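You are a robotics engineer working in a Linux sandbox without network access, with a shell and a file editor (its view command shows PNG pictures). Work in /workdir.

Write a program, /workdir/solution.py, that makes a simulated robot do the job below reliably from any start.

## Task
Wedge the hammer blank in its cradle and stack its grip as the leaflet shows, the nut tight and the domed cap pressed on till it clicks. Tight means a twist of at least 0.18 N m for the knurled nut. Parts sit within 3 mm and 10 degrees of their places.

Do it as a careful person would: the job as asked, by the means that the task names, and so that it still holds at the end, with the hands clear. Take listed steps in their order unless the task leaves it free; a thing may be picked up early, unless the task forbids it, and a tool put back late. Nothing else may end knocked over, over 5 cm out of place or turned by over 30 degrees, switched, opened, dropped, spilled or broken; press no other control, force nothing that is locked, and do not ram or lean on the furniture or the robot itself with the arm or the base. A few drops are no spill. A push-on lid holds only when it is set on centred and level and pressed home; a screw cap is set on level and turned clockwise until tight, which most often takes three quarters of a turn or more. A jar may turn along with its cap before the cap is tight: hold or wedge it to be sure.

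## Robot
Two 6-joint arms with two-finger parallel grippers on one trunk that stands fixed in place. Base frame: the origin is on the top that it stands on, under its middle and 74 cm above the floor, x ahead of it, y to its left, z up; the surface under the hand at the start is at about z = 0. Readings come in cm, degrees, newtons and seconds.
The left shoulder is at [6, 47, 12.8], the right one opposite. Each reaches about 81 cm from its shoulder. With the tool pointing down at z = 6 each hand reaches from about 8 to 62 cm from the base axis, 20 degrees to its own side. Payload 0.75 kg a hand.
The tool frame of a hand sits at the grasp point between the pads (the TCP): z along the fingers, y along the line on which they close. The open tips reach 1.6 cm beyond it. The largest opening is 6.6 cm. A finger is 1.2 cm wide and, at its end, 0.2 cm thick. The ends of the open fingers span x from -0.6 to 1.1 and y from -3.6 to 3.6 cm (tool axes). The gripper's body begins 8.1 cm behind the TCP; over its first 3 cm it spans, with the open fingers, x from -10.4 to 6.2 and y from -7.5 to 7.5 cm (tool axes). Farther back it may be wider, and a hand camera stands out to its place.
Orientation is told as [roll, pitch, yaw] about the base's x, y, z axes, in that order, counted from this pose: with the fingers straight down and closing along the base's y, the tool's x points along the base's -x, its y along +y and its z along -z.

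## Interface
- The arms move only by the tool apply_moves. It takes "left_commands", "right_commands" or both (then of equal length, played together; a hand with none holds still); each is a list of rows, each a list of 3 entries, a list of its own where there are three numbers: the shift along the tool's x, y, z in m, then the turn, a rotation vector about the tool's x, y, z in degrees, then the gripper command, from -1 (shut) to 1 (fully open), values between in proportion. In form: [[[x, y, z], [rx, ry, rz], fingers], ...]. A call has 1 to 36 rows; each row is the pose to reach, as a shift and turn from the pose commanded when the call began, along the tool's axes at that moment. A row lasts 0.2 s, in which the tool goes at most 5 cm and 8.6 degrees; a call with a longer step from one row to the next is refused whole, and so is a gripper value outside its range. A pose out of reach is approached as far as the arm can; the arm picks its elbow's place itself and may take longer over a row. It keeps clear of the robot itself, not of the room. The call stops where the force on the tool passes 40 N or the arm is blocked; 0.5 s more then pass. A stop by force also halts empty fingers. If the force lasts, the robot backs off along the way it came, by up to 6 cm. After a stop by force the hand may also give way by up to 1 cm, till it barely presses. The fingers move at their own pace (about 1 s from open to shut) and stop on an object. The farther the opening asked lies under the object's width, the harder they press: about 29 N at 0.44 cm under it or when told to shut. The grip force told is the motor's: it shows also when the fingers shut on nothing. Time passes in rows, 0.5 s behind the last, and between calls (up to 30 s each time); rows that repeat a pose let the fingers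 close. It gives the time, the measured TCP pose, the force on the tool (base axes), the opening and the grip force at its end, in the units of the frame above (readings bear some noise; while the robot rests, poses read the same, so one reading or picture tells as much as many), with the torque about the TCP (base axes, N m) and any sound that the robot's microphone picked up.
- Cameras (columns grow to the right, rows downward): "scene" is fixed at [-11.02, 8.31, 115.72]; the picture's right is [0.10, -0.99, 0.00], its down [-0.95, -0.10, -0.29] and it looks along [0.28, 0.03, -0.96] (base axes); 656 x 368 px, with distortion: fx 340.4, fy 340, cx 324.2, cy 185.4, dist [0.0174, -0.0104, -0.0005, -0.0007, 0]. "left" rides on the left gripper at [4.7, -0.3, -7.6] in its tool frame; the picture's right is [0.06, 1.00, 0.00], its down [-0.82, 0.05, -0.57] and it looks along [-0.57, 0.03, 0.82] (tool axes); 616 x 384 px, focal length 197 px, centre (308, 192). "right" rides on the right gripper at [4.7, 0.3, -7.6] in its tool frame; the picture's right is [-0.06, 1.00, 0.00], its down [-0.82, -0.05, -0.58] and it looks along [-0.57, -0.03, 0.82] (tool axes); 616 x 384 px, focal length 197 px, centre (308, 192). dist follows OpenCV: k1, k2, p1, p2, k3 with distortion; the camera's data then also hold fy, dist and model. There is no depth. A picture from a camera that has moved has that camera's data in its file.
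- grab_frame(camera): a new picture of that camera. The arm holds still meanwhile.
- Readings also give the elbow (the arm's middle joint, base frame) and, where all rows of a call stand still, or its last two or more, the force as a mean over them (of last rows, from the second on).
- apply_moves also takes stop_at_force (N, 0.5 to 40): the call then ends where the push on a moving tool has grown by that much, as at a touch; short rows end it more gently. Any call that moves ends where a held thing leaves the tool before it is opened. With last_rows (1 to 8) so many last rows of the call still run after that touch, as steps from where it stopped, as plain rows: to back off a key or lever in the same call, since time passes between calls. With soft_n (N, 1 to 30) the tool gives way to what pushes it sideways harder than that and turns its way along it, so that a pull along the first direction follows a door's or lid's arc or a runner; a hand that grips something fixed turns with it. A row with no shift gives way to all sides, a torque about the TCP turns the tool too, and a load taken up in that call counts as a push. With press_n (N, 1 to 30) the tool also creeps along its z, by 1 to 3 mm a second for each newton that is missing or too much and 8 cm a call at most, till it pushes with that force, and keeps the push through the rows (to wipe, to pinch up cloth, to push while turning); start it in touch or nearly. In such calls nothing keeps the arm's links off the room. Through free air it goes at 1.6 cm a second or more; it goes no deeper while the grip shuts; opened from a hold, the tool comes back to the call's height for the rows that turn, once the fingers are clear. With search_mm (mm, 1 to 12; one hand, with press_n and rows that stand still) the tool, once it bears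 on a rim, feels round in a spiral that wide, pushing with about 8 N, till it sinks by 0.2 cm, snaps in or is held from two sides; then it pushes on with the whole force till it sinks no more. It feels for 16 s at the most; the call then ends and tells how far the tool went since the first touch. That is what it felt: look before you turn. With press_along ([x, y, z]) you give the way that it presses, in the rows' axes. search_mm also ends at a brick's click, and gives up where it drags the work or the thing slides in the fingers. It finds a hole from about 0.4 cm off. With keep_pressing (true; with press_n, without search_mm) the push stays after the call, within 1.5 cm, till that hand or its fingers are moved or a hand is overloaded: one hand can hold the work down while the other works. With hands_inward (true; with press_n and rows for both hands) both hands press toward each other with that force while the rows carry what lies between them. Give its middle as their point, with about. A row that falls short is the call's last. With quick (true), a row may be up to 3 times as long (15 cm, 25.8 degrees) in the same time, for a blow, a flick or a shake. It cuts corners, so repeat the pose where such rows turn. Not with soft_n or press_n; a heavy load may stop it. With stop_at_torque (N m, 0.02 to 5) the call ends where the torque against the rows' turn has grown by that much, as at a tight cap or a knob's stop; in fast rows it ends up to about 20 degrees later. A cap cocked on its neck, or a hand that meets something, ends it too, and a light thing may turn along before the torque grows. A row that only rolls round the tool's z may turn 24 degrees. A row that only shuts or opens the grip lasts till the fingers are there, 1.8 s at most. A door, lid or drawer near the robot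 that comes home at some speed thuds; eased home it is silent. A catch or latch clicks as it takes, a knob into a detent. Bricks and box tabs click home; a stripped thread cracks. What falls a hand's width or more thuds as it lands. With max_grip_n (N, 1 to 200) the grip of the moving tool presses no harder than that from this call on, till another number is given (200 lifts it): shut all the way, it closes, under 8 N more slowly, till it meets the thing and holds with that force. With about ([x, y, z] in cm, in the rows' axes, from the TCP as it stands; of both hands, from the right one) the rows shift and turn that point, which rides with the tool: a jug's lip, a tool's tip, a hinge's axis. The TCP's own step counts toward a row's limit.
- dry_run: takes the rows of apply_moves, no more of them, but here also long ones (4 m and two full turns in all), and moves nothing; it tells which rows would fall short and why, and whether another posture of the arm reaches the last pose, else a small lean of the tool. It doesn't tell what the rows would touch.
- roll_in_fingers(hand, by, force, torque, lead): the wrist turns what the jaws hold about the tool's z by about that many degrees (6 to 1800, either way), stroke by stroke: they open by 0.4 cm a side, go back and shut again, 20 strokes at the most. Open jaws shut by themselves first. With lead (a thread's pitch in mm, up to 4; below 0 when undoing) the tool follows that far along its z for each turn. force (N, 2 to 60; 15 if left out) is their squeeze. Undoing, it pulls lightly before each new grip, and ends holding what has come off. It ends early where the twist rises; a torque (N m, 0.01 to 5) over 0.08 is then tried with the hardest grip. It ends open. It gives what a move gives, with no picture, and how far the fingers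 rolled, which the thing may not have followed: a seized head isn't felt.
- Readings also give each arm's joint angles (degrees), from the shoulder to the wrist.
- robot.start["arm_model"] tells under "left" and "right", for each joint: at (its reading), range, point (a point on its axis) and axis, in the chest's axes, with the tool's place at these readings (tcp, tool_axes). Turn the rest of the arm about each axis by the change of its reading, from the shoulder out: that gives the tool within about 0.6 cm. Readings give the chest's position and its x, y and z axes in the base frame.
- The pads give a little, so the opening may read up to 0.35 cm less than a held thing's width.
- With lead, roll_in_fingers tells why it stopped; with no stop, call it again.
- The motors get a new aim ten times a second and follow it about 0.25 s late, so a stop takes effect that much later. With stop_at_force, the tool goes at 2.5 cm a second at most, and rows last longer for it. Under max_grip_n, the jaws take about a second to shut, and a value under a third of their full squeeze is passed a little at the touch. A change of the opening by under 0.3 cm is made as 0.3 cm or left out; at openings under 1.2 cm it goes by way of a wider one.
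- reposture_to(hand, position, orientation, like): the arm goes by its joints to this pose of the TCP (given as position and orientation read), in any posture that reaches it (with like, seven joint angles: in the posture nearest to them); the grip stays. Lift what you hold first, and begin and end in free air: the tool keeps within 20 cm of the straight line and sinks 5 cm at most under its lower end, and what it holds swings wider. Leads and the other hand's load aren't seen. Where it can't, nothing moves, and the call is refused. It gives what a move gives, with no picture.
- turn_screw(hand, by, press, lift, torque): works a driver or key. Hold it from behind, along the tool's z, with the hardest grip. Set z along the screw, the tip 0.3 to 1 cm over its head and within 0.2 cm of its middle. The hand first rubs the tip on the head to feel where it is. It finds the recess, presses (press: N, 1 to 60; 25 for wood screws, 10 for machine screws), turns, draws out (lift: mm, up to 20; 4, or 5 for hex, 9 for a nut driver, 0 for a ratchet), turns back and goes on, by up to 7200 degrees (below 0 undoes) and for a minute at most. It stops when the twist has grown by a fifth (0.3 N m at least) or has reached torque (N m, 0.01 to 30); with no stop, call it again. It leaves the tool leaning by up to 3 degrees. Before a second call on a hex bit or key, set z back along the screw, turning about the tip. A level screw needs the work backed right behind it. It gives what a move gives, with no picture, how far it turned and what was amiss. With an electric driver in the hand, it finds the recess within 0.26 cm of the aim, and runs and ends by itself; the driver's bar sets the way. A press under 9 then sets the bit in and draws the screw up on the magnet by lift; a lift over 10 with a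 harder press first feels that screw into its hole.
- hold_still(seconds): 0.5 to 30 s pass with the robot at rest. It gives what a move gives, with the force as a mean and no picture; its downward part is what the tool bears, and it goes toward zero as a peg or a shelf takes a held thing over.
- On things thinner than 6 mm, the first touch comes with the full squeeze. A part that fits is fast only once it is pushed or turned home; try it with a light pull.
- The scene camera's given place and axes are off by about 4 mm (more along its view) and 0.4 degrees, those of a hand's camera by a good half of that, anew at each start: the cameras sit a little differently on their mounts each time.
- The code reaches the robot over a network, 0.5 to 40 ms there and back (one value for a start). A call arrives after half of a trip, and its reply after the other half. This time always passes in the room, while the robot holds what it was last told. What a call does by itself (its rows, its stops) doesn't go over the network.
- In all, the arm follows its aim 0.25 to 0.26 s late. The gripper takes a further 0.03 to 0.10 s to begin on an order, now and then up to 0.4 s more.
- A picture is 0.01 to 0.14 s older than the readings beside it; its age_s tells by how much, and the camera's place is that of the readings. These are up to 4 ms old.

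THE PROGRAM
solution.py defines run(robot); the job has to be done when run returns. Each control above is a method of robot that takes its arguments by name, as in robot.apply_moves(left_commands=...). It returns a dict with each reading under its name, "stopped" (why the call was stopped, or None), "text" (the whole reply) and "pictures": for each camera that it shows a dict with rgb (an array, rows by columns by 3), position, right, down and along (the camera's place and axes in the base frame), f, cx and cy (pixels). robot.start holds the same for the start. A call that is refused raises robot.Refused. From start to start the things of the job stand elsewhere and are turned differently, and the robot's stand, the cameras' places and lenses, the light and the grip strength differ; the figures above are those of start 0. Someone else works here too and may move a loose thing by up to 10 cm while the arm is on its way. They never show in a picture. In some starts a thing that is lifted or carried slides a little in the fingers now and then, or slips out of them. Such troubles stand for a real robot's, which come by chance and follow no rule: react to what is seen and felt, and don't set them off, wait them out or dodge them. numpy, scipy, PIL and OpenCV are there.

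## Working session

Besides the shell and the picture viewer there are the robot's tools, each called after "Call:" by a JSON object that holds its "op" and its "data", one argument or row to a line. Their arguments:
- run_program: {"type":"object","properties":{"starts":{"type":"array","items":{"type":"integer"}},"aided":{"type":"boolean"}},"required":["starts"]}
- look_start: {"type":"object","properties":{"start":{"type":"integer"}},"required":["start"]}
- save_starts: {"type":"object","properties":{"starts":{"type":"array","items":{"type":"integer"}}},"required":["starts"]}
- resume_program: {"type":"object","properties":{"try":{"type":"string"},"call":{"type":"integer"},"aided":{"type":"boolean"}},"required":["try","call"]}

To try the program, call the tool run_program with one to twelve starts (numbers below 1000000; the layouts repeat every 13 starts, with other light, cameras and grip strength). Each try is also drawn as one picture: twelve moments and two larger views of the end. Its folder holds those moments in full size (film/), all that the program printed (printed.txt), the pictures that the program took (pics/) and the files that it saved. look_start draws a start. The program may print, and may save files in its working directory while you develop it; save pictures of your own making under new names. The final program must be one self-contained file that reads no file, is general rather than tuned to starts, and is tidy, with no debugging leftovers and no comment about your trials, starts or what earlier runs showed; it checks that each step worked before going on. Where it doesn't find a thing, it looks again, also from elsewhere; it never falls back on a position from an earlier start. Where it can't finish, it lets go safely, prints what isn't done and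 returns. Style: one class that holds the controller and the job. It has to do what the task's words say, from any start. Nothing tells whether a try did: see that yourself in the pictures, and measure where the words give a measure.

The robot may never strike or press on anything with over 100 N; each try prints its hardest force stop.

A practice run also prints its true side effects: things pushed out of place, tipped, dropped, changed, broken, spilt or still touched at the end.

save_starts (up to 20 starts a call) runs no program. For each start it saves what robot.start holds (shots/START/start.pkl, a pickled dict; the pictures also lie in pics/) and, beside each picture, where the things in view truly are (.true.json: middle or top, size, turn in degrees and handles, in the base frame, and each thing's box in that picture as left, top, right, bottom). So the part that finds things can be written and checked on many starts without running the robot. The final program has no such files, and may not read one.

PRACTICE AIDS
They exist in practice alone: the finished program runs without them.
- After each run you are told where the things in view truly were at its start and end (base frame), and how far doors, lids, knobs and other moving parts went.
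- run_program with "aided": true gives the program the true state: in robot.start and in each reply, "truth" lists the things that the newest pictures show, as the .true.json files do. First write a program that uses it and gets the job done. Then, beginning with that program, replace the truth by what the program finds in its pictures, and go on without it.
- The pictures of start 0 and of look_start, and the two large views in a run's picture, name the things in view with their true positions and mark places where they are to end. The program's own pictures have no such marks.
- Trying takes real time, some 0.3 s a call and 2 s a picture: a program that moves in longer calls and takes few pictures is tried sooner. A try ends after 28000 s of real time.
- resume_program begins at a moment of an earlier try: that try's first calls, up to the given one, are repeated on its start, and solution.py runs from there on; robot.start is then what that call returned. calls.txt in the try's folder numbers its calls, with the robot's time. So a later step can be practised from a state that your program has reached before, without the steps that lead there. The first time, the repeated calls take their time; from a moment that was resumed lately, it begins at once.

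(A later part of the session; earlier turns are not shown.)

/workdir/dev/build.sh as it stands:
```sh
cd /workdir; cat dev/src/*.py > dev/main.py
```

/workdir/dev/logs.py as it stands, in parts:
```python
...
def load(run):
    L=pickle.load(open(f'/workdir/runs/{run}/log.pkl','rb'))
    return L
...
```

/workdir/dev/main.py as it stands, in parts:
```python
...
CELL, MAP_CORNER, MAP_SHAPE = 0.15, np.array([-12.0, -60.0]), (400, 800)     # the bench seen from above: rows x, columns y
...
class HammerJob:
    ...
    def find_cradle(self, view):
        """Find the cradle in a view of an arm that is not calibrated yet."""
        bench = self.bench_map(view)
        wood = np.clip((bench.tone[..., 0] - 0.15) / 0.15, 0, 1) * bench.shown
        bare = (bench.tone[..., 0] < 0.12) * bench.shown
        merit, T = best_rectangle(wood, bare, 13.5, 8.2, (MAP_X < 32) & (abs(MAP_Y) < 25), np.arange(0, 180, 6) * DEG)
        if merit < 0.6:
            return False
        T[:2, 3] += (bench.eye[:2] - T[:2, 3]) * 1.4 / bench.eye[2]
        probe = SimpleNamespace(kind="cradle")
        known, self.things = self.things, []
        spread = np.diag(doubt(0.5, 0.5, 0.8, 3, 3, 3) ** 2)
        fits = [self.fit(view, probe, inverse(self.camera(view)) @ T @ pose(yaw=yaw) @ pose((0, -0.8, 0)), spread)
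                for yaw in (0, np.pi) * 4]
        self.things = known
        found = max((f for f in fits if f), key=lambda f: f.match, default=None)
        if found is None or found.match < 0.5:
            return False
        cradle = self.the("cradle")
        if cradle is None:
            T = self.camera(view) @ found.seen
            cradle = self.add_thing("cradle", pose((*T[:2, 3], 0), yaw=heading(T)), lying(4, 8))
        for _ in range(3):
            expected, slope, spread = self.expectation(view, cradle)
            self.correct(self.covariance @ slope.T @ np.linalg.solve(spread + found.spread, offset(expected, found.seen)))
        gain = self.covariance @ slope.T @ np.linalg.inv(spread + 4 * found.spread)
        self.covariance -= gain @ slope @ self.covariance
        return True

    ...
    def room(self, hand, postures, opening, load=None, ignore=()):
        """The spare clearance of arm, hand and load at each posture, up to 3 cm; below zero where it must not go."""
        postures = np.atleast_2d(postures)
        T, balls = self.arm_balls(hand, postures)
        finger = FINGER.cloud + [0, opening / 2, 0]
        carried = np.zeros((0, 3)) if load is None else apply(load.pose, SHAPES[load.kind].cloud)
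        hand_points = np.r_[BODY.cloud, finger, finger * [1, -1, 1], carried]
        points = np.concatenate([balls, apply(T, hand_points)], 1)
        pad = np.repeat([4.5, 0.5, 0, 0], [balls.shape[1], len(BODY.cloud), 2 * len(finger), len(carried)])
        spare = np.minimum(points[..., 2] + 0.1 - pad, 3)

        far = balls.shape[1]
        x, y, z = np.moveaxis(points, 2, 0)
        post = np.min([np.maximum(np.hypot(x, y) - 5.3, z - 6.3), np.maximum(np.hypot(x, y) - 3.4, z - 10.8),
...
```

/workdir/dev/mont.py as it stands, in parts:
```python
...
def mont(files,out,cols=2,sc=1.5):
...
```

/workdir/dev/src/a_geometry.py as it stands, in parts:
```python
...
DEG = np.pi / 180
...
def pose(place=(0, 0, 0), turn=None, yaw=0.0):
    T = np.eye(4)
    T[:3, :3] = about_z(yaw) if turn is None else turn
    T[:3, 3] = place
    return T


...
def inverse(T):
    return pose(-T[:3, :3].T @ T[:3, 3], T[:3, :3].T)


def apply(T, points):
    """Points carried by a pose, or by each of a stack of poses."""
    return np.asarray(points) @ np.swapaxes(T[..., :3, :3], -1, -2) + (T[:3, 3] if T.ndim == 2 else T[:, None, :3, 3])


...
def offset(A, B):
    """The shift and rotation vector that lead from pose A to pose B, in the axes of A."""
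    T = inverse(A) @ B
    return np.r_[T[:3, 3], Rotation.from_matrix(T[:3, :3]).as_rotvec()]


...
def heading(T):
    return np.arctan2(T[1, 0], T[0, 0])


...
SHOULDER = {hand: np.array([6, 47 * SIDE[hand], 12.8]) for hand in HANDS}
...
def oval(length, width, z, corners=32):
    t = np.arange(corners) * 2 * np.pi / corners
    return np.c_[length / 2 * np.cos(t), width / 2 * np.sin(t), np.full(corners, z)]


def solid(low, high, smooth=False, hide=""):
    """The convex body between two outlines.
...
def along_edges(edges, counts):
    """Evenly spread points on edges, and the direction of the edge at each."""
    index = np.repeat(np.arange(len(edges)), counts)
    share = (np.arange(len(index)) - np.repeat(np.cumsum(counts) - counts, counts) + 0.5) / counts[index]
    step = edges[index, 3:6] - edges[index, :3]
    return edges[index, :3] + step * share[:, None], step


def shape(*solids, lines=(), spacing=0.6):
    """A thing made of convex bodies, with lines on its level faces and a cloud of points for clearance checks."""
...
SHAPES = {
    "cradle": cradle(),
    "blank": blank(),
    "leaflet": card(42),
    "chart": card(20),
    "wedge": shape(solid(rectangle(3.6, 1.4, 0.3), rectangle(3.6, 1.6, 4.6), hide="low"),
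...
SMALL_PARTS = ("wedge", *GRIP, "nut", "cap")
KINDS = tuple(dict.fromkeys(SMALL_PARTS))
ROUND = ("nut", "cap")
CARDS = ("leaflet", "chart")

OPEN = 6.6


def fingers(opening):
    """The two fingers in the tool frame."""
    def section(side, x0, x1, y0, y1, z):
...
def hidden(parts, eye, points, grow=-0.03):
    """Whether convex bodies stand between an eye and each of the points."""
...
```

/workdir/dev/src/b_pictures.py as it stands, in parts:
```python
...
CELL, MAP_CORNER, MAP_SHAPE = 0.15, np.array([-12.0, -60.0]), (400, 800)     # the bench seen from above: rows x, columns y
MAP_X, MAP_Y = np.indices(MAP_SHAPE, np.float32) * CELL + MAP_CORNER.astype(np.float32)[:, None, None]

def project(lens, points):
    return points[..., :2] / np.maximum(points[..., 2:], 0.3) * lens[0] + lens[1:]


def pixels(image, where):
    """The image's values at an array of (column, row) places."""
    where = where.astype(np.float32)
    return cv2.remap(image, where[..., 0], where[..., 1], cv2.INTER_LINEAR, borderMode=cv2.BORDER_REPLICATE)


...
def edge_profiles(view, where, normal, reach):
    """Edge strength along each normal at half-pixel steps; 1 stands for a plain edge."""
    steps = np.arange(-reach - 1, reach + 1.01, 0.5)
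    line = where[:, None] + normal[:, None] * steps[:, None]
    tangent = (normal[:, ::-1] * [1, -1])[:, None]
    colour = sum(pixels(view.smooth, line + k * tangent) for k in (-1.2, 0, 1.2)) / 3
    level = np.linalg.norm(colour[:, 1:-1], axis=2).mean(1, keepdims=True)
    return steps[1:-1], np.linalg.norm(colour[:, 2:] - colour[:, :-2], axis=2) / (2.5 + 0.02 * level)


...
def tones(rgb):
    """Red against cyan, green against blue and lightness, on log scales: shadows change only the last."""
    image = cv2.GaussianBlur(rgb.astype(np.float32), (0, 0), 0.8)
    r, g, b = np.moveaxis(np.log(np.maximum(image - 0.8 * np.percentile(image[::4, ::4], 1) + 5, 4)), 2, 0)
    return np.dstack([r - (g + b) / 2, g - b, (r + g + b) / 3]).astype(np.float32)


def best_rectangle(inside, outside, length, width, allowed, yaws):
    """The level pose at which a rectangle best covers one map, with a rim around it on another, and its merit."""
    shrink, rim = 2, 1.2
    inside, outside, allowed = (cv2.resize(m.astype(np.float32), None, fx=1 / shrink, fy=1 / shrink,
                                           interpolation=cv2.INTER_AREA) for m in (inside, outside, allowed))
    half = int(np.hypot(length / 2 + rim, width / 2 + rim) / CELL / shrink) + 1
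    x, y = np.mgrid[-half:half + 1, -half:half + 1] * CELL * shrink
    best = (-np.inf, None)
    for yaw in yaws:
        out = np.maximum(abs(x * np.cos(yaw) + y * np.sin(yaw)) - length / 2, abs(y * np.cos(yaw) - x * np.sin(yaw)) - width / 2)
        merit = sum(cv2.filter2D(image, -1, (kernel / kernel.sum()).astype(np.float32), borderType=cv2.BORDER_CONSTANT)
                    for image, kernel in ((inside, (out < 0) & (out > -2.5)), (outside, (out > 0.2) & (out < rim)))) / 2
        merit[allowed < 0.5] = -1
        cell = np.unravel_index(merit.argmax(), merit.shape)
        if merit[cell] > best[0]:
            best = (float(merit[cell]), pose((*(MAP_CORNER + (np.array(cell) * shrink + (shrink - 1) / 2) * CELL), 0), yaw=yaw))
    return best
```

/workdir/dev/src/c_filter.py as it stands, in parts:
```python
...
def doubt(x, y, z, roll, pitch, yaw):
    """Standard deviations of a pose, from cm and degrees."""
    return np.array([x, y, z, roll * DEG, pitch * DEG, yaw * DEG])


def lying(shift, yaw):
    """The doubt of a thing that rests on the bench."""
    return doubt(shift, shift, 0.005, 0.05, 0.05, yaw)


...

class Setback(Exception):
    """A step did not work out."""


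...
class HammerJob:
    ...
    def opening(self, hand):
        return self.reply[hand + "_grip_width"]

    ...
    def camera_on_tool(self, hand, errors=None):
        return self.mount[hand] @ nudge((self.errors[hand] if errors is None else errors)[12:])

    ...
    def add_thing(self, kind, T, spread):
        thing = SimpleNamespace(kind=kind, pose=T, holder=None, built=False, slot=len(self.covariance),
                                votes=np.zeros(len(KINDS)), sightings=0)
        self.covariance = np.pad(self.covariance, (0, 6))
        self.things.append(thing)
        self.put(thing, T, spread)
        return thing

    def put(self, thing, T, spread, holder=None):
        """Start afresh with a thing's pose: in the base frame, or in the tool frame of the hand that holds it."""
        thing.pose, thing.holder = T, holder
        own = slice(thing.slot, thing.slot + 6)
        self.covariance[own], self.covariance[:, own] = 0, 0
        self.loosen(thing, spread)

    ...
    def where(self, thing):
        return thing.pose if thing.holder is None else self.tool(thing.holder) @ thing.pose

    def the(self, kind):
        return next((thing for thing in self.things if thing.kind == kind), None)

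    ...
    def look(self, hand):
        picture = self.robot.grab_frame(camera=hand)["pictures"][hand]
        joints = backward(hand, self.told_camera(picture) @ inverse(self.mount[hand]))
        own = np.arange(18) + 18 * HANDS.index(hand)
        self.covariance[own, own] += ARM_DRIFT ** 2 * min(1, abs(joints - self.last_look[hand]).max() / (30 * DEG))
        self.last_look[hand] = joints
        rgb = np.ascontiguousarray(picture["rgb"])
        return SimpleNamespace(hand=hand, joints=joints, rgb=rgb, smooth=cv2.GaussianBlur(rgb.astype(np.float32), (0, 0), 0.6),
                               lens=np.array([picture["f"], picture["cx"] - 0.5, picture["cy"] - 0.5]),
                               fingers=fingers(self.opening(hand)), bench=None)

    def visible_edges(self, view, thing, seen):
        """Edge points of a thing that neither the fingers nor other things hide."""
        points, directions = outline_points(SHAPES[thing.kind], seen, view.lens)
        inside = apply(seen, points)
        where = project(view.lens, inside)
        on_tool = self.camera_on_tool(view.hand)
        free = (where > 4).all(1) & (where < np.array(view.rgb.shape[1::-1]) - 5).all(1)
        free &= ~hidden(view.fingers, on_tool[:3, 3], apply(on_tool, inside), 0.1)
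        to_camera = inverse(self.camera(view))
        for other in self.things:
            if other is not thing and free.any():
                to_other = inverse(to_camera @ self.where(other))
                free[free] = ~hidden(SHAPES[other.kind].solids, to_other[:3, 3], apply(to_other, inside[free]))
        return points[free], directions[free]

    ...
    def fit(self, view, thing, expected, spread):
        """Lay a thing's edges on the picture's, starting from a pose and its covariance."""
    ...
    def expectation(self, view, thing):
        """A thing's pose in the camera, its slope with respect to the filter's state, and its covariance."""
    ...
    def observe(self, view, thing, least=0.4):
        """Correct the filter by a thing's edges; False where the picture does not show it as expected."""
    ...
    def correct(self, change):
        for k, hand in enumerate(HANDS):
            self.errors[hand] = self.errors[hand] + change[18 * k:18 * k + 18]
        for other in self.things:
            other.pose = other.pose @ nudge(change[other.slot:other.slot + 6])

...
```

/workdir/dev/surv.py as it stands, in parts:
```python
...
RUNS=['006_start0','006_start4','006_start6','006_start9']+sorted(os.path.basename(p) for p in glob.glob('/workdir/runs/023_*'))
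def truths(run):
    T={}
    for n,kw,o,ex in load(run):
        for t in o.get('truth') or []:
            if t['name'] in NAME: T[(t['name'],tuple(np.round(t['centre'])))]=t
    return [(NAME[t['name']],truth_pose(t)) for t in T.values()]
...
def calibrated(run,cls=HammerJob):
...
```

View /workdir/tmp/a.png

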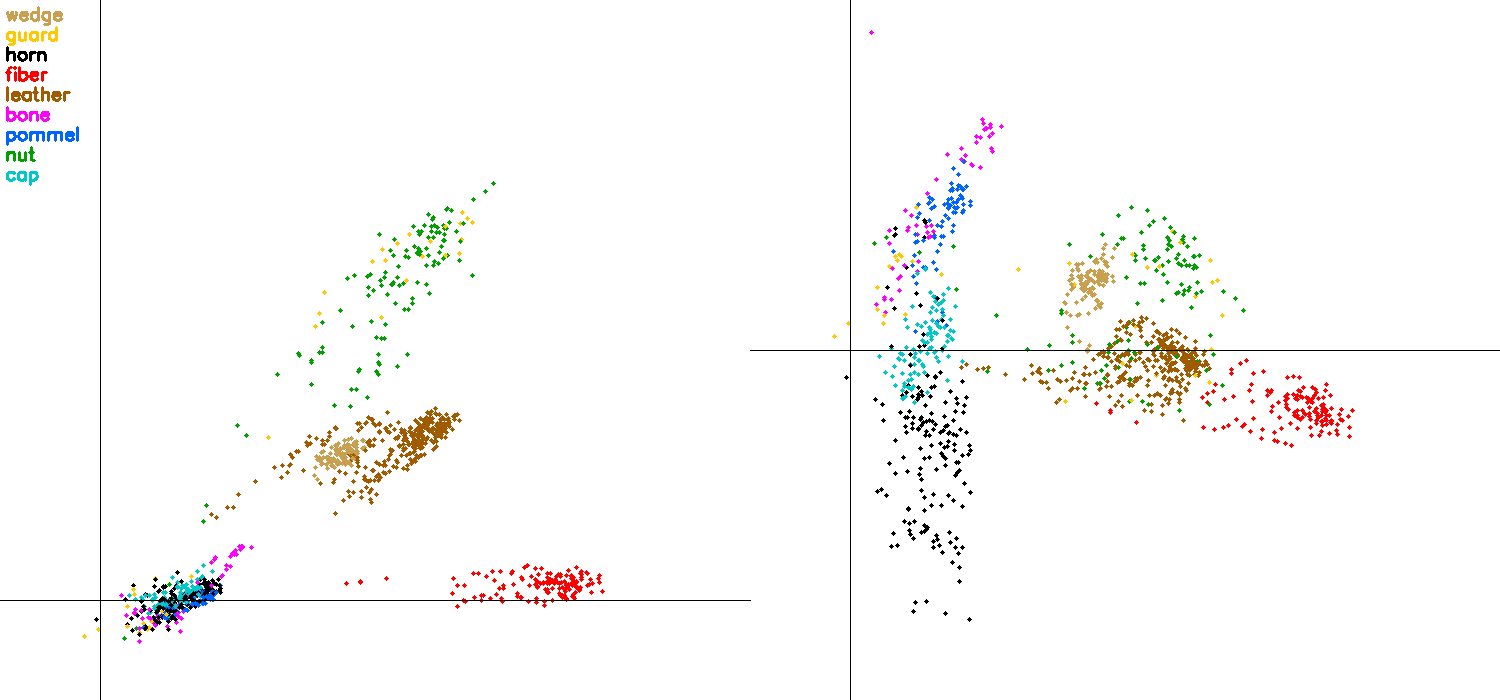

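```bash
cd /workdir && python - <<'E'
p='dev/src/a_geometry.py'; s=open(p).read()
s=s.replace('''CARDS = ("leaflet", "chart")
''','''CARDS = ("leaflet", "chart")

# The robot's own fixed parts: the camera post between the arms and the foot of each arm.
STAND = [solid(oval(10.6, 10.6, 0, 12), oval(10.6, 10.6, 6.3, 12)), solid(oval(6.8, 6.8, 6.3, 12), oval(6.8, 6.8, 10.8, 12)),
         solid(oval(4.8, 4.8, 10, 8) - (0.5, 0, 0), oval(4.8, 4.8, 30, 8) - (6.9, 0, 0)),
         *(solid(oval(20.4, 20.4, 0, 12) + (*place[:2], 0), oval(20.4, 20.4, 2.5, 12) + (*place[:2], 0)) for place in SHOULDER.values())]
''')
open(p,'w').write(s)
p='dev/src/b_pictures.py'; s=open(p).read()
s=s.replace('''

def project(lens, points):''','''
ON_BENCH = (MAP_X > -6.5) & (MAP_X < 46) & (abs(MAP_Y) < 58) & ((abs(MAP_Y) < 46) | (MAP_X > 19))

# The tones of each part against those of the bare bench, and the tones that glare gives to any part.
TONES = {"wedge": (0.73, 0.38, 0.25), "guard": (1.0, 0.9, 0.2), "horn": (0.25, 0, -0.55), "fiber": (1.38, 0.04, -0.25),
         "leather": (0.96, 0.43, -0.07), "bone": (0.38, 0.1, 0.8), "pommel": (0.3, 0, 0.55), "nut": (1.0, 0.9, 0.2), "cap": (0.23, 0, 0)}
GLARE = np.array([0.12, -0.05, 0.25])


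def project(lens, points):''',1).replace("None]\n\nON_BENCH","None]\nON_BENCH")
s=s.replace('''def best_rectangle(''','''def tone_merit(kind, tone):
    """How well a tone suits a kind of part, under any amount of glare: 0 at best."""
    glare = np.linspace(0, 1, 11)
    miss = (tone - TONES[kind] - np.outer(glare, GLARE - TONES[kind])) / (0.12, 0.08, 0.22)
    return -np.log1p(((miss ** 2).sum(1) + 3 * glare).min())


def level(T):
    """The nearest pose that stands upright on the bench."""
    return pose((*T[:2, 3], 0), yaw=heading(T))


def best_rectangle(''')
s=s.replace("    level = np.linalg.norm(colour[:, 1:-1], axis=2).mean(1, keepdims=True)\n    return steps[1:-1], np.linalg.norm(colour[:, 2:] - colour[:, :-2], axis=2) / (2.5 + 0.02 * level)","    light = np.linalg.norm(colour[:, 1:-1], axis=2).mean(1, keepdims=True)\n    return steps[1:-1], np.linalg.norm(colour[:, 2:] - colour[:, :-2], axis=2) / (2.5 + 0.02 * light)")
open(p,'w').write(s)

# things carry their own model
p='dev/src/c_filter.py'; s=open(p).read()
s=s.replace('''        thing = SimpleNamespace(kind=kind, pose=T, holder=None, built=False, slot=len(self.covariance),
                                votes=np.zeros(len(KINDS)), sightings=0)
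        self.covariance = np.pad(self.covariance, (0, 6))
        self.things.append(thing)
        self.put(thing, T, spread)
        return thing
''','''        thing = Thing(kind, T, len(self.covariance))
        self.covariance = np.pad(self.covariance, (0, 6))
        self.things.append(thing)
        self.put(thing, T, spread)
        return thing

    def forget(self, thing):
        self.things.remove(thing)
        for axis in (0, 1):
            self.covariance = np.delete(self.covariance, np.arange(6) + thing.slot, axis)
        for other in self.things:
            other.slot -= 6 * (other.slot > thing.slot)
''')
s=s.replace('''class Setback(Exception):''','''class Thing:
    """A thing on the bench or in a hand; slot is where its pose stands in the filter."""

    def __init__(self, kind, T, slot=None):
        self.kind, self.model, self.pose, self.slot = kind, SHAPES[kind], T, slot
        self.holder, self.built = None, False


class Setback(Exception):''')
s=s.replace("SHAPES[thing.kind]","thing.model").replace("SHAPES[other.kind]","other.model")
s=s.replace('''            if other is not thing and free.any():
                to_other = inverse(to_camera @ self.where(other))
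                free[free] = ~hidden(other.model.solids, to_other[:3, 3], apply(to_other, inside[free]))
''','''            other_seen = to_camera @ self.where(other)
            centre, rays = apply(other_seen, other.model.middle), inside / np.linalg.norm(inside, axis=1)[:, None]
            near = free & (np.linalg.norm(np.cross(rays, centre), axis=1) < other.model.radius)
            if other is not thing and near.any():
                to_other = inverse(other_seen)
                free[near] = ~hidden(other.model.solids, to_other[:3, 3], apply(to_other, inside[near]))
''')
s=s.replace("fingers=fingers(self.opening(hand)), bench=None)","fingers=fingers(self.opening(hand)))")
open(p,'w').write(s)
for f in ('e_motion','f_plan','g_handle','h_job'):
    p=f'dev/src/{f}.py'; s=open(p).read()
    s=s.replace("SHAPES[thing.kind]","thing.model").replace("SHAPES[other.kind]","other.model").replace("SHAPES[load.kind]","load.model")
    open(p,'w').write(s)
E
cat > dev/src/d_finding.py <<'E'

    # ------------------------------------------------------------ finding things

    def bench_map(self, view):
        """The view laid out on the bench: its tones against those of the bare bench near by."""
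        camera = self.camera(view)
        inside = apply(inverse(camera).astype(np.float32), np.dstack([MAP_X, MAP_Y, np.full_like(MAP_X, 0.5)]))
        bench = SimpleNamespace(view=view, where=project(view.lens.astype(np.float32), inside), reach=np.linalg.norm(inside, axis=2))
        bench.in_sight = (inside[..., 2] > 2) & (bench.reach < 2.2 * camera[2, 3]) & ON_BENCH
        tone = pixels(tones(view.rgb), bench.where)
        shown = self.map_weight(bench) > 0
        usual = np.percentile(tone[shown & (MAP_X < 32)][:, 0], 35)
        bare = (shown & (abs(tone[..., 0] - usual) < 0.12)).astype(np.float32)
        small = cv2.resize(np.dstack([tone * bare[..., None], bare]), None, fx=0.25, fy=0.25, interpolation=cv2.INTER_AREA)
        small = cv2.GaussianBlur(small, (0, 0), 3.5) + 1e-3 * small.mean((0, 1)) / small[..., 3].mean()
        bench.tone = tone - cv2.resize(small[..., :3] / small[..., 3:], MAP_SHAPE[::-1])
        bench.covered = np.clip(np.maximum((bench.tone[..., 0] - 0.08) / 0.12, (abs(bench.tone[..., 2]) - 0.17) / 0.2), 0, 1)
        return bench

    def map_weight(self, bench):
        """How well a view shows each cell of the bench: not at all where the robot or a known thing is in the way."""
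        view = bench.view
        to_camera = inverse(self.camera(view))
        bodies = [(inverse(self.camera_on_tool(view.hand)), view.fingers), (to_camera, STAND)]
        bodies += [(to_camera @ self.where(thing), thing.model.solids) for thing in self.things]
        clear = np.zeros(view.rgb.shape[:2], np.uint8)
        clear[2:-2, 2:-2] = 1
        for seen, parts in bodies:
            for part in parts:
                points = apply(seen, np.r_[part.corners, along_edges(part.frame, np.full(len(part.frame), 6))[0]])
                if (points[:, 2] > 1).any():
                    cv2.fillConvexPoly(clear, cv2.convexHull(project(view.lens, points[points[:, 2] > 1]).astype(np.int32)), 0)
        return (pixels(cv2.erode(clear, np.ones((7, 7))), bench.where) > 0) * bench.in_sight * (30 / bench.reach) ** 2

    def merged(self, maps):
        """How surely each cell of the bench is covered by something not known yet, its lightness, and each map's weight."""
        weights = np.array([self.map_weight(bench) for bench in maps])
        total = weights.sum(0) + 0.02
        covered = sum(bench.covered * weight for bench, weight in zip(maps, weights)) / total
        return covered, sum(bench.tone[..., 2] * weight for bench, weight in zip(maps, weights)) / total, weights

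    def guess(self, view, kind, T, spread):
        """How well a kind of thing fits the picture near a pose, and the pose at which it does; the filter stays as it is."""
        camera = self.camera(view)
        found = self.fit(view, Thing(kind, T), inverse(camera) @ T, np.diag(spread ** 2))
        return (0, T) if found is None else (found.match, camera @ found.seen)

    def find_cradle(self, view):
        """Find the cradle in a view of an arm that is not calibrated yet."""
        cradle, known, self.things = self.the("cradle"), self.things, []
        bench, camera = self.bench_map(view), self.camera(view)
        shown = self.map_weight(bench) > 0
        wood, bare = np.clip((bench.tone[..., 0] - 0.15) / 0.15, 0, 1) * shown, (bench.tone[..., 0] < 0.12) * shown
        merit, T = best_rectangle(wood, bare, 13.5, 8.2, (MAP_X < 32) & (abs(MAP_Y) < 25), np.arange(0, 180, 6) * DEG)
        T[:2, 3] += (camera[:2, 3] - T[:2, 3]) * 0.9 / camera[2, 3]
        spread = np.diag(doubt(0.5, 0.5, 0.8, 3, 3, 3) ** 2)
        fits = [self.fit(view, Thing("cradle", T), inverse(camera) @ T @ pose(yaw=yaw) @ pose((0, -0.8, 0)), spread)
                for yaw in (0, np.pi) * 4]
        self.things = known
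        found = max((fit for fit in fits if fit), key=lambda fit: fit.match, default=None)
        if merit < 0.6 or found is None or found.match < 0.5:
            return False
        cradle = cradle or self.add_thing("cradle", level(camera @ found.seen), lying(4, 8))
        for _ in range(3):
            expected, slope, spread = self.expectation(view, cradle)
            self.correct(self.covariance @ slope.T @ np.linalg.solve(spread + found.spread, offset(expected, found.seen)))
        self.covariance -= self.covariance @ slope.T @ np.linalg.solve(spread + 4 * found.spread, slope @ self.covariance)
        return True

    def find_large(self, kind, maps):
        """Find a card by its front foot, or the blank by its head."""
        covered, light, weights = self.merged(maps)
        bare = (1 - covered) * (weights.sum(0) > 0)
        if kind in CARDS:
            merit, T = best_rectangle(covered * np.clip(light / 0.15, 0, 1), bare, 3, SHAPES[kind].size[1], MAP_X > 20,
                                      np.arange(-45, 46, 3) * DEG)
            T = T @ pose((-1.3, 0, 0))
        else:
            merit, T = best_rectangle(covered * np.clip(-light / 0.2, 0, 1), bare, 8.8, 3, ON_BENCH, np.arange(0, 180, 6) * DEG)
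        near = sorted(maps, key=lambda bench: np.linalg.norm(self.camera(bench.view)[:3, 3] - T[:3, 3]))
        guesses = sorted((self.guess(bench.view, kind, T, doubt(0.7, 0.7, 0.15, 0.5, 0.5, 4)) for bench in near[:6]),
                         key=lambda guess: -guess[0])
        self.note("large", kind, merit, [round(g[0], 2) for g in guesses])
        if merit > 0.45 and np.mean([match for match, _ in guesses[:2]]) > 0.5:
            thing = self.add_thing(kind, level(guesses[0][1]), lying(0.5, 2))
            for bench in near[:6] * (kind not in CARDS):
                self.observe(bench.view, thing, 0.55)

    def rate(self, views, place, spread):
        """For each kind of small part, how well it suits what the views show at a place, and its pose there."""
        merits, poses = np.zeros(len(KINDS)), []
        for k, kind in enumerate(KINDS):
            yaws = [0] if kind in ROUND else np.arange(0, 180, 30) * DEG
            T = max((self.guess(views[0], kind, pose(place, yaw=yaw), doubt(spread, spread, 0.08, 0.5, 0.5, 10)) for yaw in yaws),
                    key=lambda guess: guess[0])[1]
            poses.append(level(T))
            length, width, height = SHAPES[kind].size
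            face, rim = oval(0.65 * length, 0.65 * width, 0.9 * height, 16), oval(length + 3, width + 3, 0, 24)
            for view in views:
                match, T = self.guess(view, kind, poses[k], doubt(0.2, 0.2, 0.08, 0.5, 0.5, 6))
                own, around = (np.median(pixels(view.tones, project(view.lens, apply(inverse(self.camera(view)) @ T, points))[None])[0], 0)
                               for points in (face, rim))
                merits[k] += (10 * match + tone_merit(kind, own - around)) / len(views)
        return merits, poses

    def find_small(self, wanted, maps):
        """Find small parts: spots that stand out from the bench are shared out among the wanted kinds."""
        covered, _, weights = self.merged(maps)
        spots = cv2.GaussianBlur(covered, (0, 0), 0.7 / CELL) - cv2.GaussianBlur(covered, (0, 0), 2.2 / CELL)
        ratings = []
        for _ in range(len(wanted) + 8):
            cell = np.unravel_index(spots.argmax(), MAP_SHAPE)
            if spots[cell] < 0.08:
                break
            place = np.array([MAP_X[cell], MAP_Y[cell], 0])
            around = np.hypot(MAP_X - place[0], MAP_Y - place[1]) < 2.3
            place[:2] = [np.average(axis[around], weights=covered[around]) for axis in (MAP_X, MAP_Y)]
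            sight = np.percentile(weights[:, around], 25, axis=1) + 0.1 * weights[:, around].mean(1)
            views = [maps[k].view for k in np.argsort(-sight)[:3] if sight[k] > 0.25 * sight.max()]
            ratings.append((*self.rate(views, place, 0.35), views))
            self.note("spot", place, spots[cell], len(views), ratings[-1][0])
            spots[around] = 0
        table = np.array([[merits[KINDS.index(kind)] for merits, _, _ in ratings] + [LEAST_MERIT] * len(wanted) for kind in wanted])
        for row, column in zip(*linear_sum_assignment(table, maximize=True)):
            if column < len(ratings):
                _, poses, views = ratings[column]
                thing = self.add_thing(wanted[row], poses[KINDS.index(wanted[row])], lying(0.3, 10))
                for view in views:
                    self.observe(view, thing, 0.55)
E
python - <<'E'
p='/workdir/dev/src/d_finding.py'; s=open(p).read()
s=s.replace("pixels(tones(view.rgb), bench.where)","pixels(view.tones, bench.where)")
open(p,'w').write(s)
p='/workdir/dev/src/c_filter.py'; s=open(p).read()
s=s.replace("fingers=fingers(self.opening(hand)))","tones=tones(rgb), fingers=fingers(self.opening(hand)))")
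open(p,'w').write(s)
p='/workdir/dev/src/b_pictures.py'; s=open(p).read()
s=s.replace("GLARE = np.array([0.12, -0.05, 0.25])\n","GLARE = np.array([0.12, -0.05, 0.25])\nLEAST_MERIT = 3.0                       # of edges and tones together, for a spot to count as a part\n")
open(p,'w').write(s)
E
sh dev/build.sh; cat > tmp/t34.py <<'E'
import sys;sys.path.insert(0,'dev')
from surv import *
class J(HammerJob):
    def note(s,*w): s.log.append(w)
for k in map(int,sys.argv[1:]):
    run=RUNS[k]; J.log=[]; j,V=calibrated(run,J); t=time.time(); B=[j.bench_map(v) for v in V]
    for kind in CARDS+('blank',): j.find_large(kind,B)
    t1=time.time(); j.find_small(SMALL_PARTS,B); TT=truths(run)
    print(run,'%.1f %.1f'%(t1-t,time.time()-t1),[(w[1][:2],round(w[2],2),[float(x) for x in w[3][:3]]) for w in j.log if w[0]=='large'])
    err=[]
    for kind,T in TT:
        c=[t for t in j.things if t.kind==kind]
        d=min([(np.linalg.norm(t.pose[:2,3]-T[:2,3]),0 if kind in ROUND else abs((heading(t.pose)-heading(T)+np.pi/2)%np.pi-np.pi/2)/DEG) for t in c],default=(99,0))
        if d[0]>.5 or d[1]>10: print('   BAD',kind,T[:2,3],np.array(d))
    good=[];junk=[]
    for w in j.log:
        if w[0]=='spot':
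            m=[kind for kind,T in TT if np.linalg.norm(T[:2,3]-w[1][:2])<1.8 and kind in KINDS]
            if m:
                own=w[4][KINDS.index(m[0])]; o=np.delete(w[4],KINDS.index(m[0])); good.append('%s %.2f %.1f/%.1f%s'%(m[0][:3],w[2],own,own-o.max(),np.delete(KINDS,KINDS.index(m[0]))[o.argmax()][:2] if own-o.max()<1 else ''))
            else: junk.append('%.0f,%.0f %.2f %.1f%s'%(w[1][0],w[1][1],w[2],w[4].max(),KINDS[w[4].argmax()][:2]))
    print('   ',' | '.join(g for g in good if not g[-1].isdigit() or float(g.split()[1])<.3 or float(g.split()[2].split('/')[0])<5)); print('    junk',' | '.join(junk),flush=True)
E
export OMP_NUM_THREADS=1 OPENBLAS_NUM_THREADS=1; (python tmp/t34.py 0 1 2 3 4 5 > tmp/o1 2>&1 & python tmp/t34.py 6 7 8 9 10 11 12 > tmp/o2 2>&1; wait); cat tmp/o1 tmp/o2
```

```text
006_start0 1.8 7.9 [('le', 0.66, [0.93, 0.88, 0.84]), ('ch', 0.59, [0.61, 0.54, 0.51]), ('bl', 0.83, [0.79, 0.78, 0.76])]
   BAD blank [32.8 23.6] [0.54 0.25]
   BAD guard [  1.3 -15.9] [0.51 0.39]
   BAD fiber [ 21.9 -11.4] [0.54 2.32]
   BAD leather [22.6 41.6] [0.65 2.68]
   BAD bone [-0.7 26.7] [0.57 1.14]
   BAD leather [ 16.4 -25.2] [0.5  0.92]
   BAD leather [11.1 22.4] [0.62 1.26]
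   BAD fiber [19.  36.3] [0.64 0.91]
   BAD horn [  0.9 -10. ] [0.58 1.1 ]
   BAD pommel [25.  26.4] [0.55 0.54]
   BAD chart [ 30.78 -15.1 ] [9.13 0.47]
   BAD leaflet [37.66 19.64] [0.58 0.52]
    hor 0.64 6.9/0.5fi | gua 0.56 5.9/-1.3po
    junk -5,43 0.61 2.8ho | 18,16 0.59 4.9ho | -5,-43 0.58 3.0ca | 44,52 0.53 -0.9we | 43,54 0.50 0.4ca | 17,0 0.50 4.2ca | -6,-44 0.49 2.6ca | -6,44 0.48 1.8fi
006_start4 1.6 7.5 [('le', 0.7, [0.99, 0.95, 0.79]), ('ch', 0.58, [0.86, 0.76, 0.74]), ('bl', 0.77, [0.48, 0.34, 0.32])]
   BAD blank [27.2 24.1] [99  0]
   BAD wedge [ 28.5 -13.6] [99  0]
   BAD guard [  7.3 -32.8] [0.76 2.8 ]
   BAD horn [11.7  9.7] [0.98 3.42]
   BAD fiber [ 20.7 -22.4] [0.77 1.01]
   BAD leather [26.8 40.1] [0.98 0.71]
   BAD leather [  5.9 -19.9] [0.86 1.5 ]
   BAD bone [ 7.1 29. ] [0.92 1.44]
   BAD leather [ 13.8 -33.1] [0.8 1. ]
   BAD leather [5.2 8.9] [1.01 2.64]
   BAD fiber [11.8 29.6] [0.89 0.82]
   BAD horn [ 17.8 -15.5] [0.89 1.86]
   BAD pommel [17.6 28.2] [0.99 0.29]
   BAD nut [  3.1 -14.6] [0.89 0.  ]
   BAD cap [ 19.9 -27.2] [66.64  0.  ]
   BAD leaflet [35.45 19.3 ] [1.77 0.75]
    bon 0.52 6.1/-0.3po | lea 0.47 4.9/-0.4ca
    junk -5,43 0.57 2.6ho | -5,-43 0.56 2.0ho | 17,44 0.53 3.4ho | 19,-5 0.53 4.7ho | 19,11 0.52 4.7ca | 45,50 0.49 1.0ca | -6,-44 0.47 1.6we | 21,-57 0.46 1.6ca | 7,-2 0.45 1.5ca
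006_start6 1.6 7.4 [('le', 0.69, [0.95, 0.81, 0.77]), ('ch', 0.59, [0.57, 0.55, 0.33]), ('bl', 0.84, [0.77, 0.74, 0.72])]
   BAD cap [ 29.3 -21.2] [7.82 0.  ]
   BAD chart [ 34.96 -23.29] [8.61 8.34]
   BAD leaflet [32.9  12.11] [0.97 0.55]
    
    junk -5,-42 0.62 2.2we | 18,6 0.58 3.8ca | -5,43 0.58 2.0ca | 18,-10 0.56 4.3ca | 16,43 0.53 1.1ho | -6,44 0.51 0.5ca | 45,43 0.50 0.1we | 35,-26 0.48 5.3ca
006_start9 1.5 7.5 [('le', 0.69, [0.94, 0.94, 0.89]), ('ch', 0.59, [0.47, 0.46, 0.45]), ('bl', 0.82, [0.51, 0.41, 0.41])]
   BAD blank [32.4 31.1] [99  0]
   BAD wedge [32.6 -6.5] [0.69 0.88]
   BAD horn [ 1.3 18.5] [0.63 3.2 ]
   BAD fiber [ 28.2 -13.4] [0.58 0.74]
   BAD leather [23.  40.6] [0.96 2.63]
   BAD leather [16.9 -4.8] [0.54 1.83]
   BAD bone [ 5.3 33.2] [0.85 9.18]
   BAD leather [13.5 21.5] [0.73 1.1 ]
   BAD fiber [18.  46.9] [0.97 4.31]
   BAD pommel [24.2 24.8] [0.82 4.98]
   BAD nut [10.7 -4.7] [0.52 0.  ]
   BAD cap [ 20.9 -13.9] [58.22  0.  ]
   BAD leaflet [41.95 19.87] [1.38 0.32]
   BAD chart [ 41.26 -15.01] [99  0]
    bon 0.57 5.9/-0.4po
    junk -5,-43 0.61 1.8ca | -5,43 0.59 2.6ca | 45,54 0.53 4.4we | 17,43 0.53 3.3ca | -6,44 0.49 1.4we | 18,16 0.48 2.7ho | 34,28 0.48 1.6ho | 32,33 0.46 2.7ho | 7,-0 0.46 0.5ho
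023_start14 1.2 7.3 [('le', 0.69, [0.92, 0.9, 0.79]), ('ch', 0.57, [0.87, 0.71, 0.59]), ('bl', 0.8, [0.9, 0.85, 0.83])]
   BAD cap [ 29.3 -21. ] [15.93  0.  ]
    gua 0.58 6.8/-0.5po
    junk -5,42 0.58 1.7ca | 18,5 0.56 4.6ho | 18,-10 0.56 4.6ca | 45,43 0.53 1.7we | 45,-46 0.51 2.5bo | -6,-42 0.50 3.0ho | 45,-48 0.47 4.5ca | 44,45 0.46 0.4ca | 11,37 0.44 3.0ho
023_start15 1.2 7.3 [('le', 0.68, [0.94, 0.91, 0.8]), ('ch', 0.59, [0.57, 0.53, 0.34]), ('bl', 0.88, [0.74, 0.69, 0.68])]
   BAD chart [ 31.1  -21.62] [9.11 0.59]
   BAD cap [ 14.9 -14.4] [25.33  0.  ]
    hor 0.62 5.8/0.2fi
    junk 18,11 0.58 5.2ca | 21,-57 0.56 1.3we | 44,50 0.56 1.2we | -6,-42 0.54 2.8ho | -6,43 0.54 1.7ca | 18,-5 0.54 4.2ca | 45,48 0.53 1.2we
023_start16 1.4 7.2 [('le', 0.71, [0.97, 0.92, 0.85]), ('ch', 0.59, [0.44, 0.43, 0.39]), ('bl', 0.89, [0.74, 0.74, 0.67])]
   BAD leather [12.3 17. ] [ 7.31 11.5 ]
   BAD fiber [ 5.7 34.4] [0.51 4.51]
   BAD cap [ 21.5 -28.6] [34.56  0.  ]
   BAD chart [ 32.25 -29.78] [99  0]
    
    junk -5,42 0.59 2.2ho | 18,6 0.57 5.1ca | 18,-10 0.57 4.4ho | -6,-42 0.55 1.2gu | 44,45 0.52 1.9we | 44,43 0.48 2.3we | 44,47 0.46 0.9ca | -6,43 0.44 2.2ho
023_start18 1.3 7.5 [('le', 0.68, [0.93, 0.91, 0.88]), ('ch', 0.59, [0.63, 0.56, 0.41]), ('bl', 0.86, [0.79, 0.78, 0.77])]
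   BAD wedge [ 14.  -12.5] [0.51 0.02]
   BAD fiber [ 10.  -22.9] [0.58 1.22]
   BAD leather [ 10.1 -32.8] [0.64 0.  ]
   BAD horn [ 21.3 -33.1] [0.71 0.67]
   BAD nut [ 19.2 -16.3] [0.58 0.  ]
   BAD cap [ 21.7 -28.1] [33.87  0.  ]
   BAD chart [ 30.22 -24.52] [9.6  0.57]
    hor 0.65 5.8/0.2ca
    junk 18,5 0.58 4.9ca | 44,44 0.53 1.4we | -5,42 0.52 2.4ho | -5,-42 0.51 1.8gu | 18,-10 0.50 3.9ho | 45,42 0.49 1.5we | 44,46 0.44 0.9ca | 44,-26 0.42 2.1ca
023_start20 1.1 7.3 [('le', 0.68, [1.0, 0.99, 0.82]), ('ch', 0.56, [0.7, 0.67, 0.62]), ('bl', 0.85, [0.83, 0.79, 0.77])]
   BAD cap [ 27.1 -27.2] [19.97  0.  ]
    hor 0.64 7.4/0.4ca | gua 0.58 6.6/0.5po
    junk 18,6 0.57 4.8ho | 18,-10 0.57 5.2ca | -5,-42 0.55 2.7ca | -5,43 0.55 2.8ho | 45,43 0.51 0.6ca | 44,45 0.50 0.7ca | 44,47 0.46 1.0we | 45,-46 0.46 2.7ca
023_start21 1.2 7.4 [('le', 0.7, [1.0, 0.81, 0.73]), ('ch', 0.59, [0.7, 0.36, 0.35]), ('bl', 0.83, [0.67, 0.66, 0.6])]
   BAD wedge [ 19.1 -13.4] [0.53 0.77]
   BAD guard [  0.4 -34.7] [0.7  1.64]
   BAD fiber [  6.6 -12.3] [0.55 3.83]
   BAD leather [  9.7 -18.9] [0.58 2.55]
   BAD leather [ 17.8 -25.1] [0.62 1.62]
   BAD horn [ -3.3 -11.7] [0.71 3.59]
   BAD nut [ 13.2 -13.3] [0.58 0.  ]
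   BAD cap [ 23.9 -21.9] [19.84  0.  ]
   BAD chart [ 29.56 -24.44] [8.31 0.55]
    hor 0.66 6.8/0.8ca
    junk -5,42 0.59 2.0ho | 14,11 0.57 4.5ca | 14,-5 0.55 4.5ca | -6,-42 0.53 0.7ho | 21,-57 0.53 0.3we | 44,54 0.52 3.6we | 17,-43 0.51 1.8ho | 44,-57 0.50 1.2ca | 23,-57 0.47 -0.1ca
023_start23 1.2 7.6 [('le', 0.72, [0.99, 0.93, 0.8]), ('ch', 0.6, [0.6, 0.59, 0.36]), ('bl', 0.88, [0.77, 0.74, 0.61])]
   BAD blank [24.4 27.1] [0.68 0.44]
   BAD wedge [ 21.5 -14.3] [0.64 0.82]
   BAD horn [12.1 10.2] [0.68 1.52]
   BAD fiber [ 25.8 -21.8] [0.65 1.6 ]
   BAD leather [15.6 30.6] [0.73 0.14]
   BAD leather [  1.7 -15.6] [0.68 0.59]
   BAD bone [-2.4 13.8] [0.67 0.48]
   BAD leather [ 21.4 -37.6] [0.64 0.16]
   BAD leather [19.  11.2] [0.76 2.73]
   BAD fiber [ 8.7 20.3] [0.67 3.69]
   BAD horn [  8.5 -26.9] [0.58 6.37]
   BAD pommel [17.3 23.6] [0.7  0.17]
   BAD nut [ 19.8 -23.9] [0.66 0.  ]
   BAD cap [ 25.8 -27. ] [18.65  0.  ]
   BAD leaflet [29.45 13.83] [0.88 0.36]
   BAD chart [ 29.96 -21.19] [10.39  0.16]
   BAD guard [ -0.9 -35.3] [0.59 0.22]
    
    junk 19,-10 0.55 4.9ca | 19,5 0.54 4.1ca | -5,-42 0.54 0.9ho | 45,44 0.54 1.1we | -5,42 0.53 3.4ho | 17,43 0.52 1.1we | 45,46 0.50 0.2we | 12,37 0.44 1.0ho
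023_start24 1.2 7.0 [('le', 0.66, [0.96, 0.86, 0.82]), ('ch', 0.57, [0.68, 0.51, 0.45]), ('bl', 0.84, [0.83, 0.82, 0.79])]
   BAD guard [  1.8 -21.7] [99  0]
   BAD cap [ 25.5 -28.9] [40.36  0.  ]
   BAD chart [ 40.19 -16.34] [10.03  0.08]
    hor 0.45 7.3/0.8fi | bon 0.45 6.4/0.7gu
    junk -5,43 0.55 2.9ca | 19,-5 0.55 4.9ca | -5,-42 0.54 2.9le | 44,49 0.54 1.1we | 21,-57 0.50 4.3we | 45,47 0.49 1.1ca | 17,11 0.46 5.1ca | 44,-57 0.45 4.0we | 24,-57 0.44 1.6we | 27,-57 0.44 0.7ca
023_start25 1.1 6.8 [('le', 0.71, [0.92, 0.88, 0.84]), ('ch', 0.6, [0.69, 0.5, 0.33]), ('bl', 0.81, [0.72, 0.7, 0.6])]
   BAD guard [ -0.1 -27.8] [39.44 34.14]
   BAD horn [9.  7.8] [19.23 85.31]
   BAD leather [ 2.4 11.6] [14.36 26.49]
   BAD cap [ 22.  -25.5] [35.87  0.  ]
   BAD chart [ 31.96 -26.89] [8.4  0.32]
    hor 0.53 5.0/-1.1ca | bon 0.49 5.3/-0.1gu
    junk -5,42 0.60 3.5ca | 18,6 0.57 4.5ca | 18,-10 0.53 3.9ho | 43,45 0.51 1.0we | 6,-3 0.50 1.1we | 44,42 0.49 1.6we | 43,47 0.48 -0.4we | -1,-38 0.47 2.8ca | -6,-42 0.47 0.6ho
```

```bash
cd /workdir && cat > tmp/t35.py <<'E'
import sys;sys.path.insert(0,'dev')
from surv import *
class J(HammerJob):
    def note(s,*w): s.log.append(w)
out=[]
for k in map(int,sys.argv[1:]):
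    run=RUNS[k]; J.log=[]; j,V=calibrated(run,J); B=[j.bench_map(v) for v in V]
    for kind in CARDS+('blank',): j.find_large(kind,B)
    c,l,w=j.merged(B); im=np.dstack([np.clip(128+l*150,0,255)*c,c*255,(w.sum(0)>0)*60]).astype(np.uint8).copy()
    for kind,T in truths(run):
        cv2.circle(im,tuple(np.round((T[:2,3]-MAP_CORNER)/CELL).astype(int)[::-1].tolist()),2,(0,0,255),-1)
    for t in j.things:
        P=apply(t.pose,t.model.solids[0].corners[:4]); cv2.polylines(im,[np.round((P[:,:2]-MAP_CORNER)/CELL).astype(np.int32)[:,::-1]],True,(255,0,255))
    out.append(im[::-1,::-1].copy())
mont(out,'tmp/a.png',2,1)
E
python tmp/t35.py 1 5 11 12
```

```text
(no output)
```

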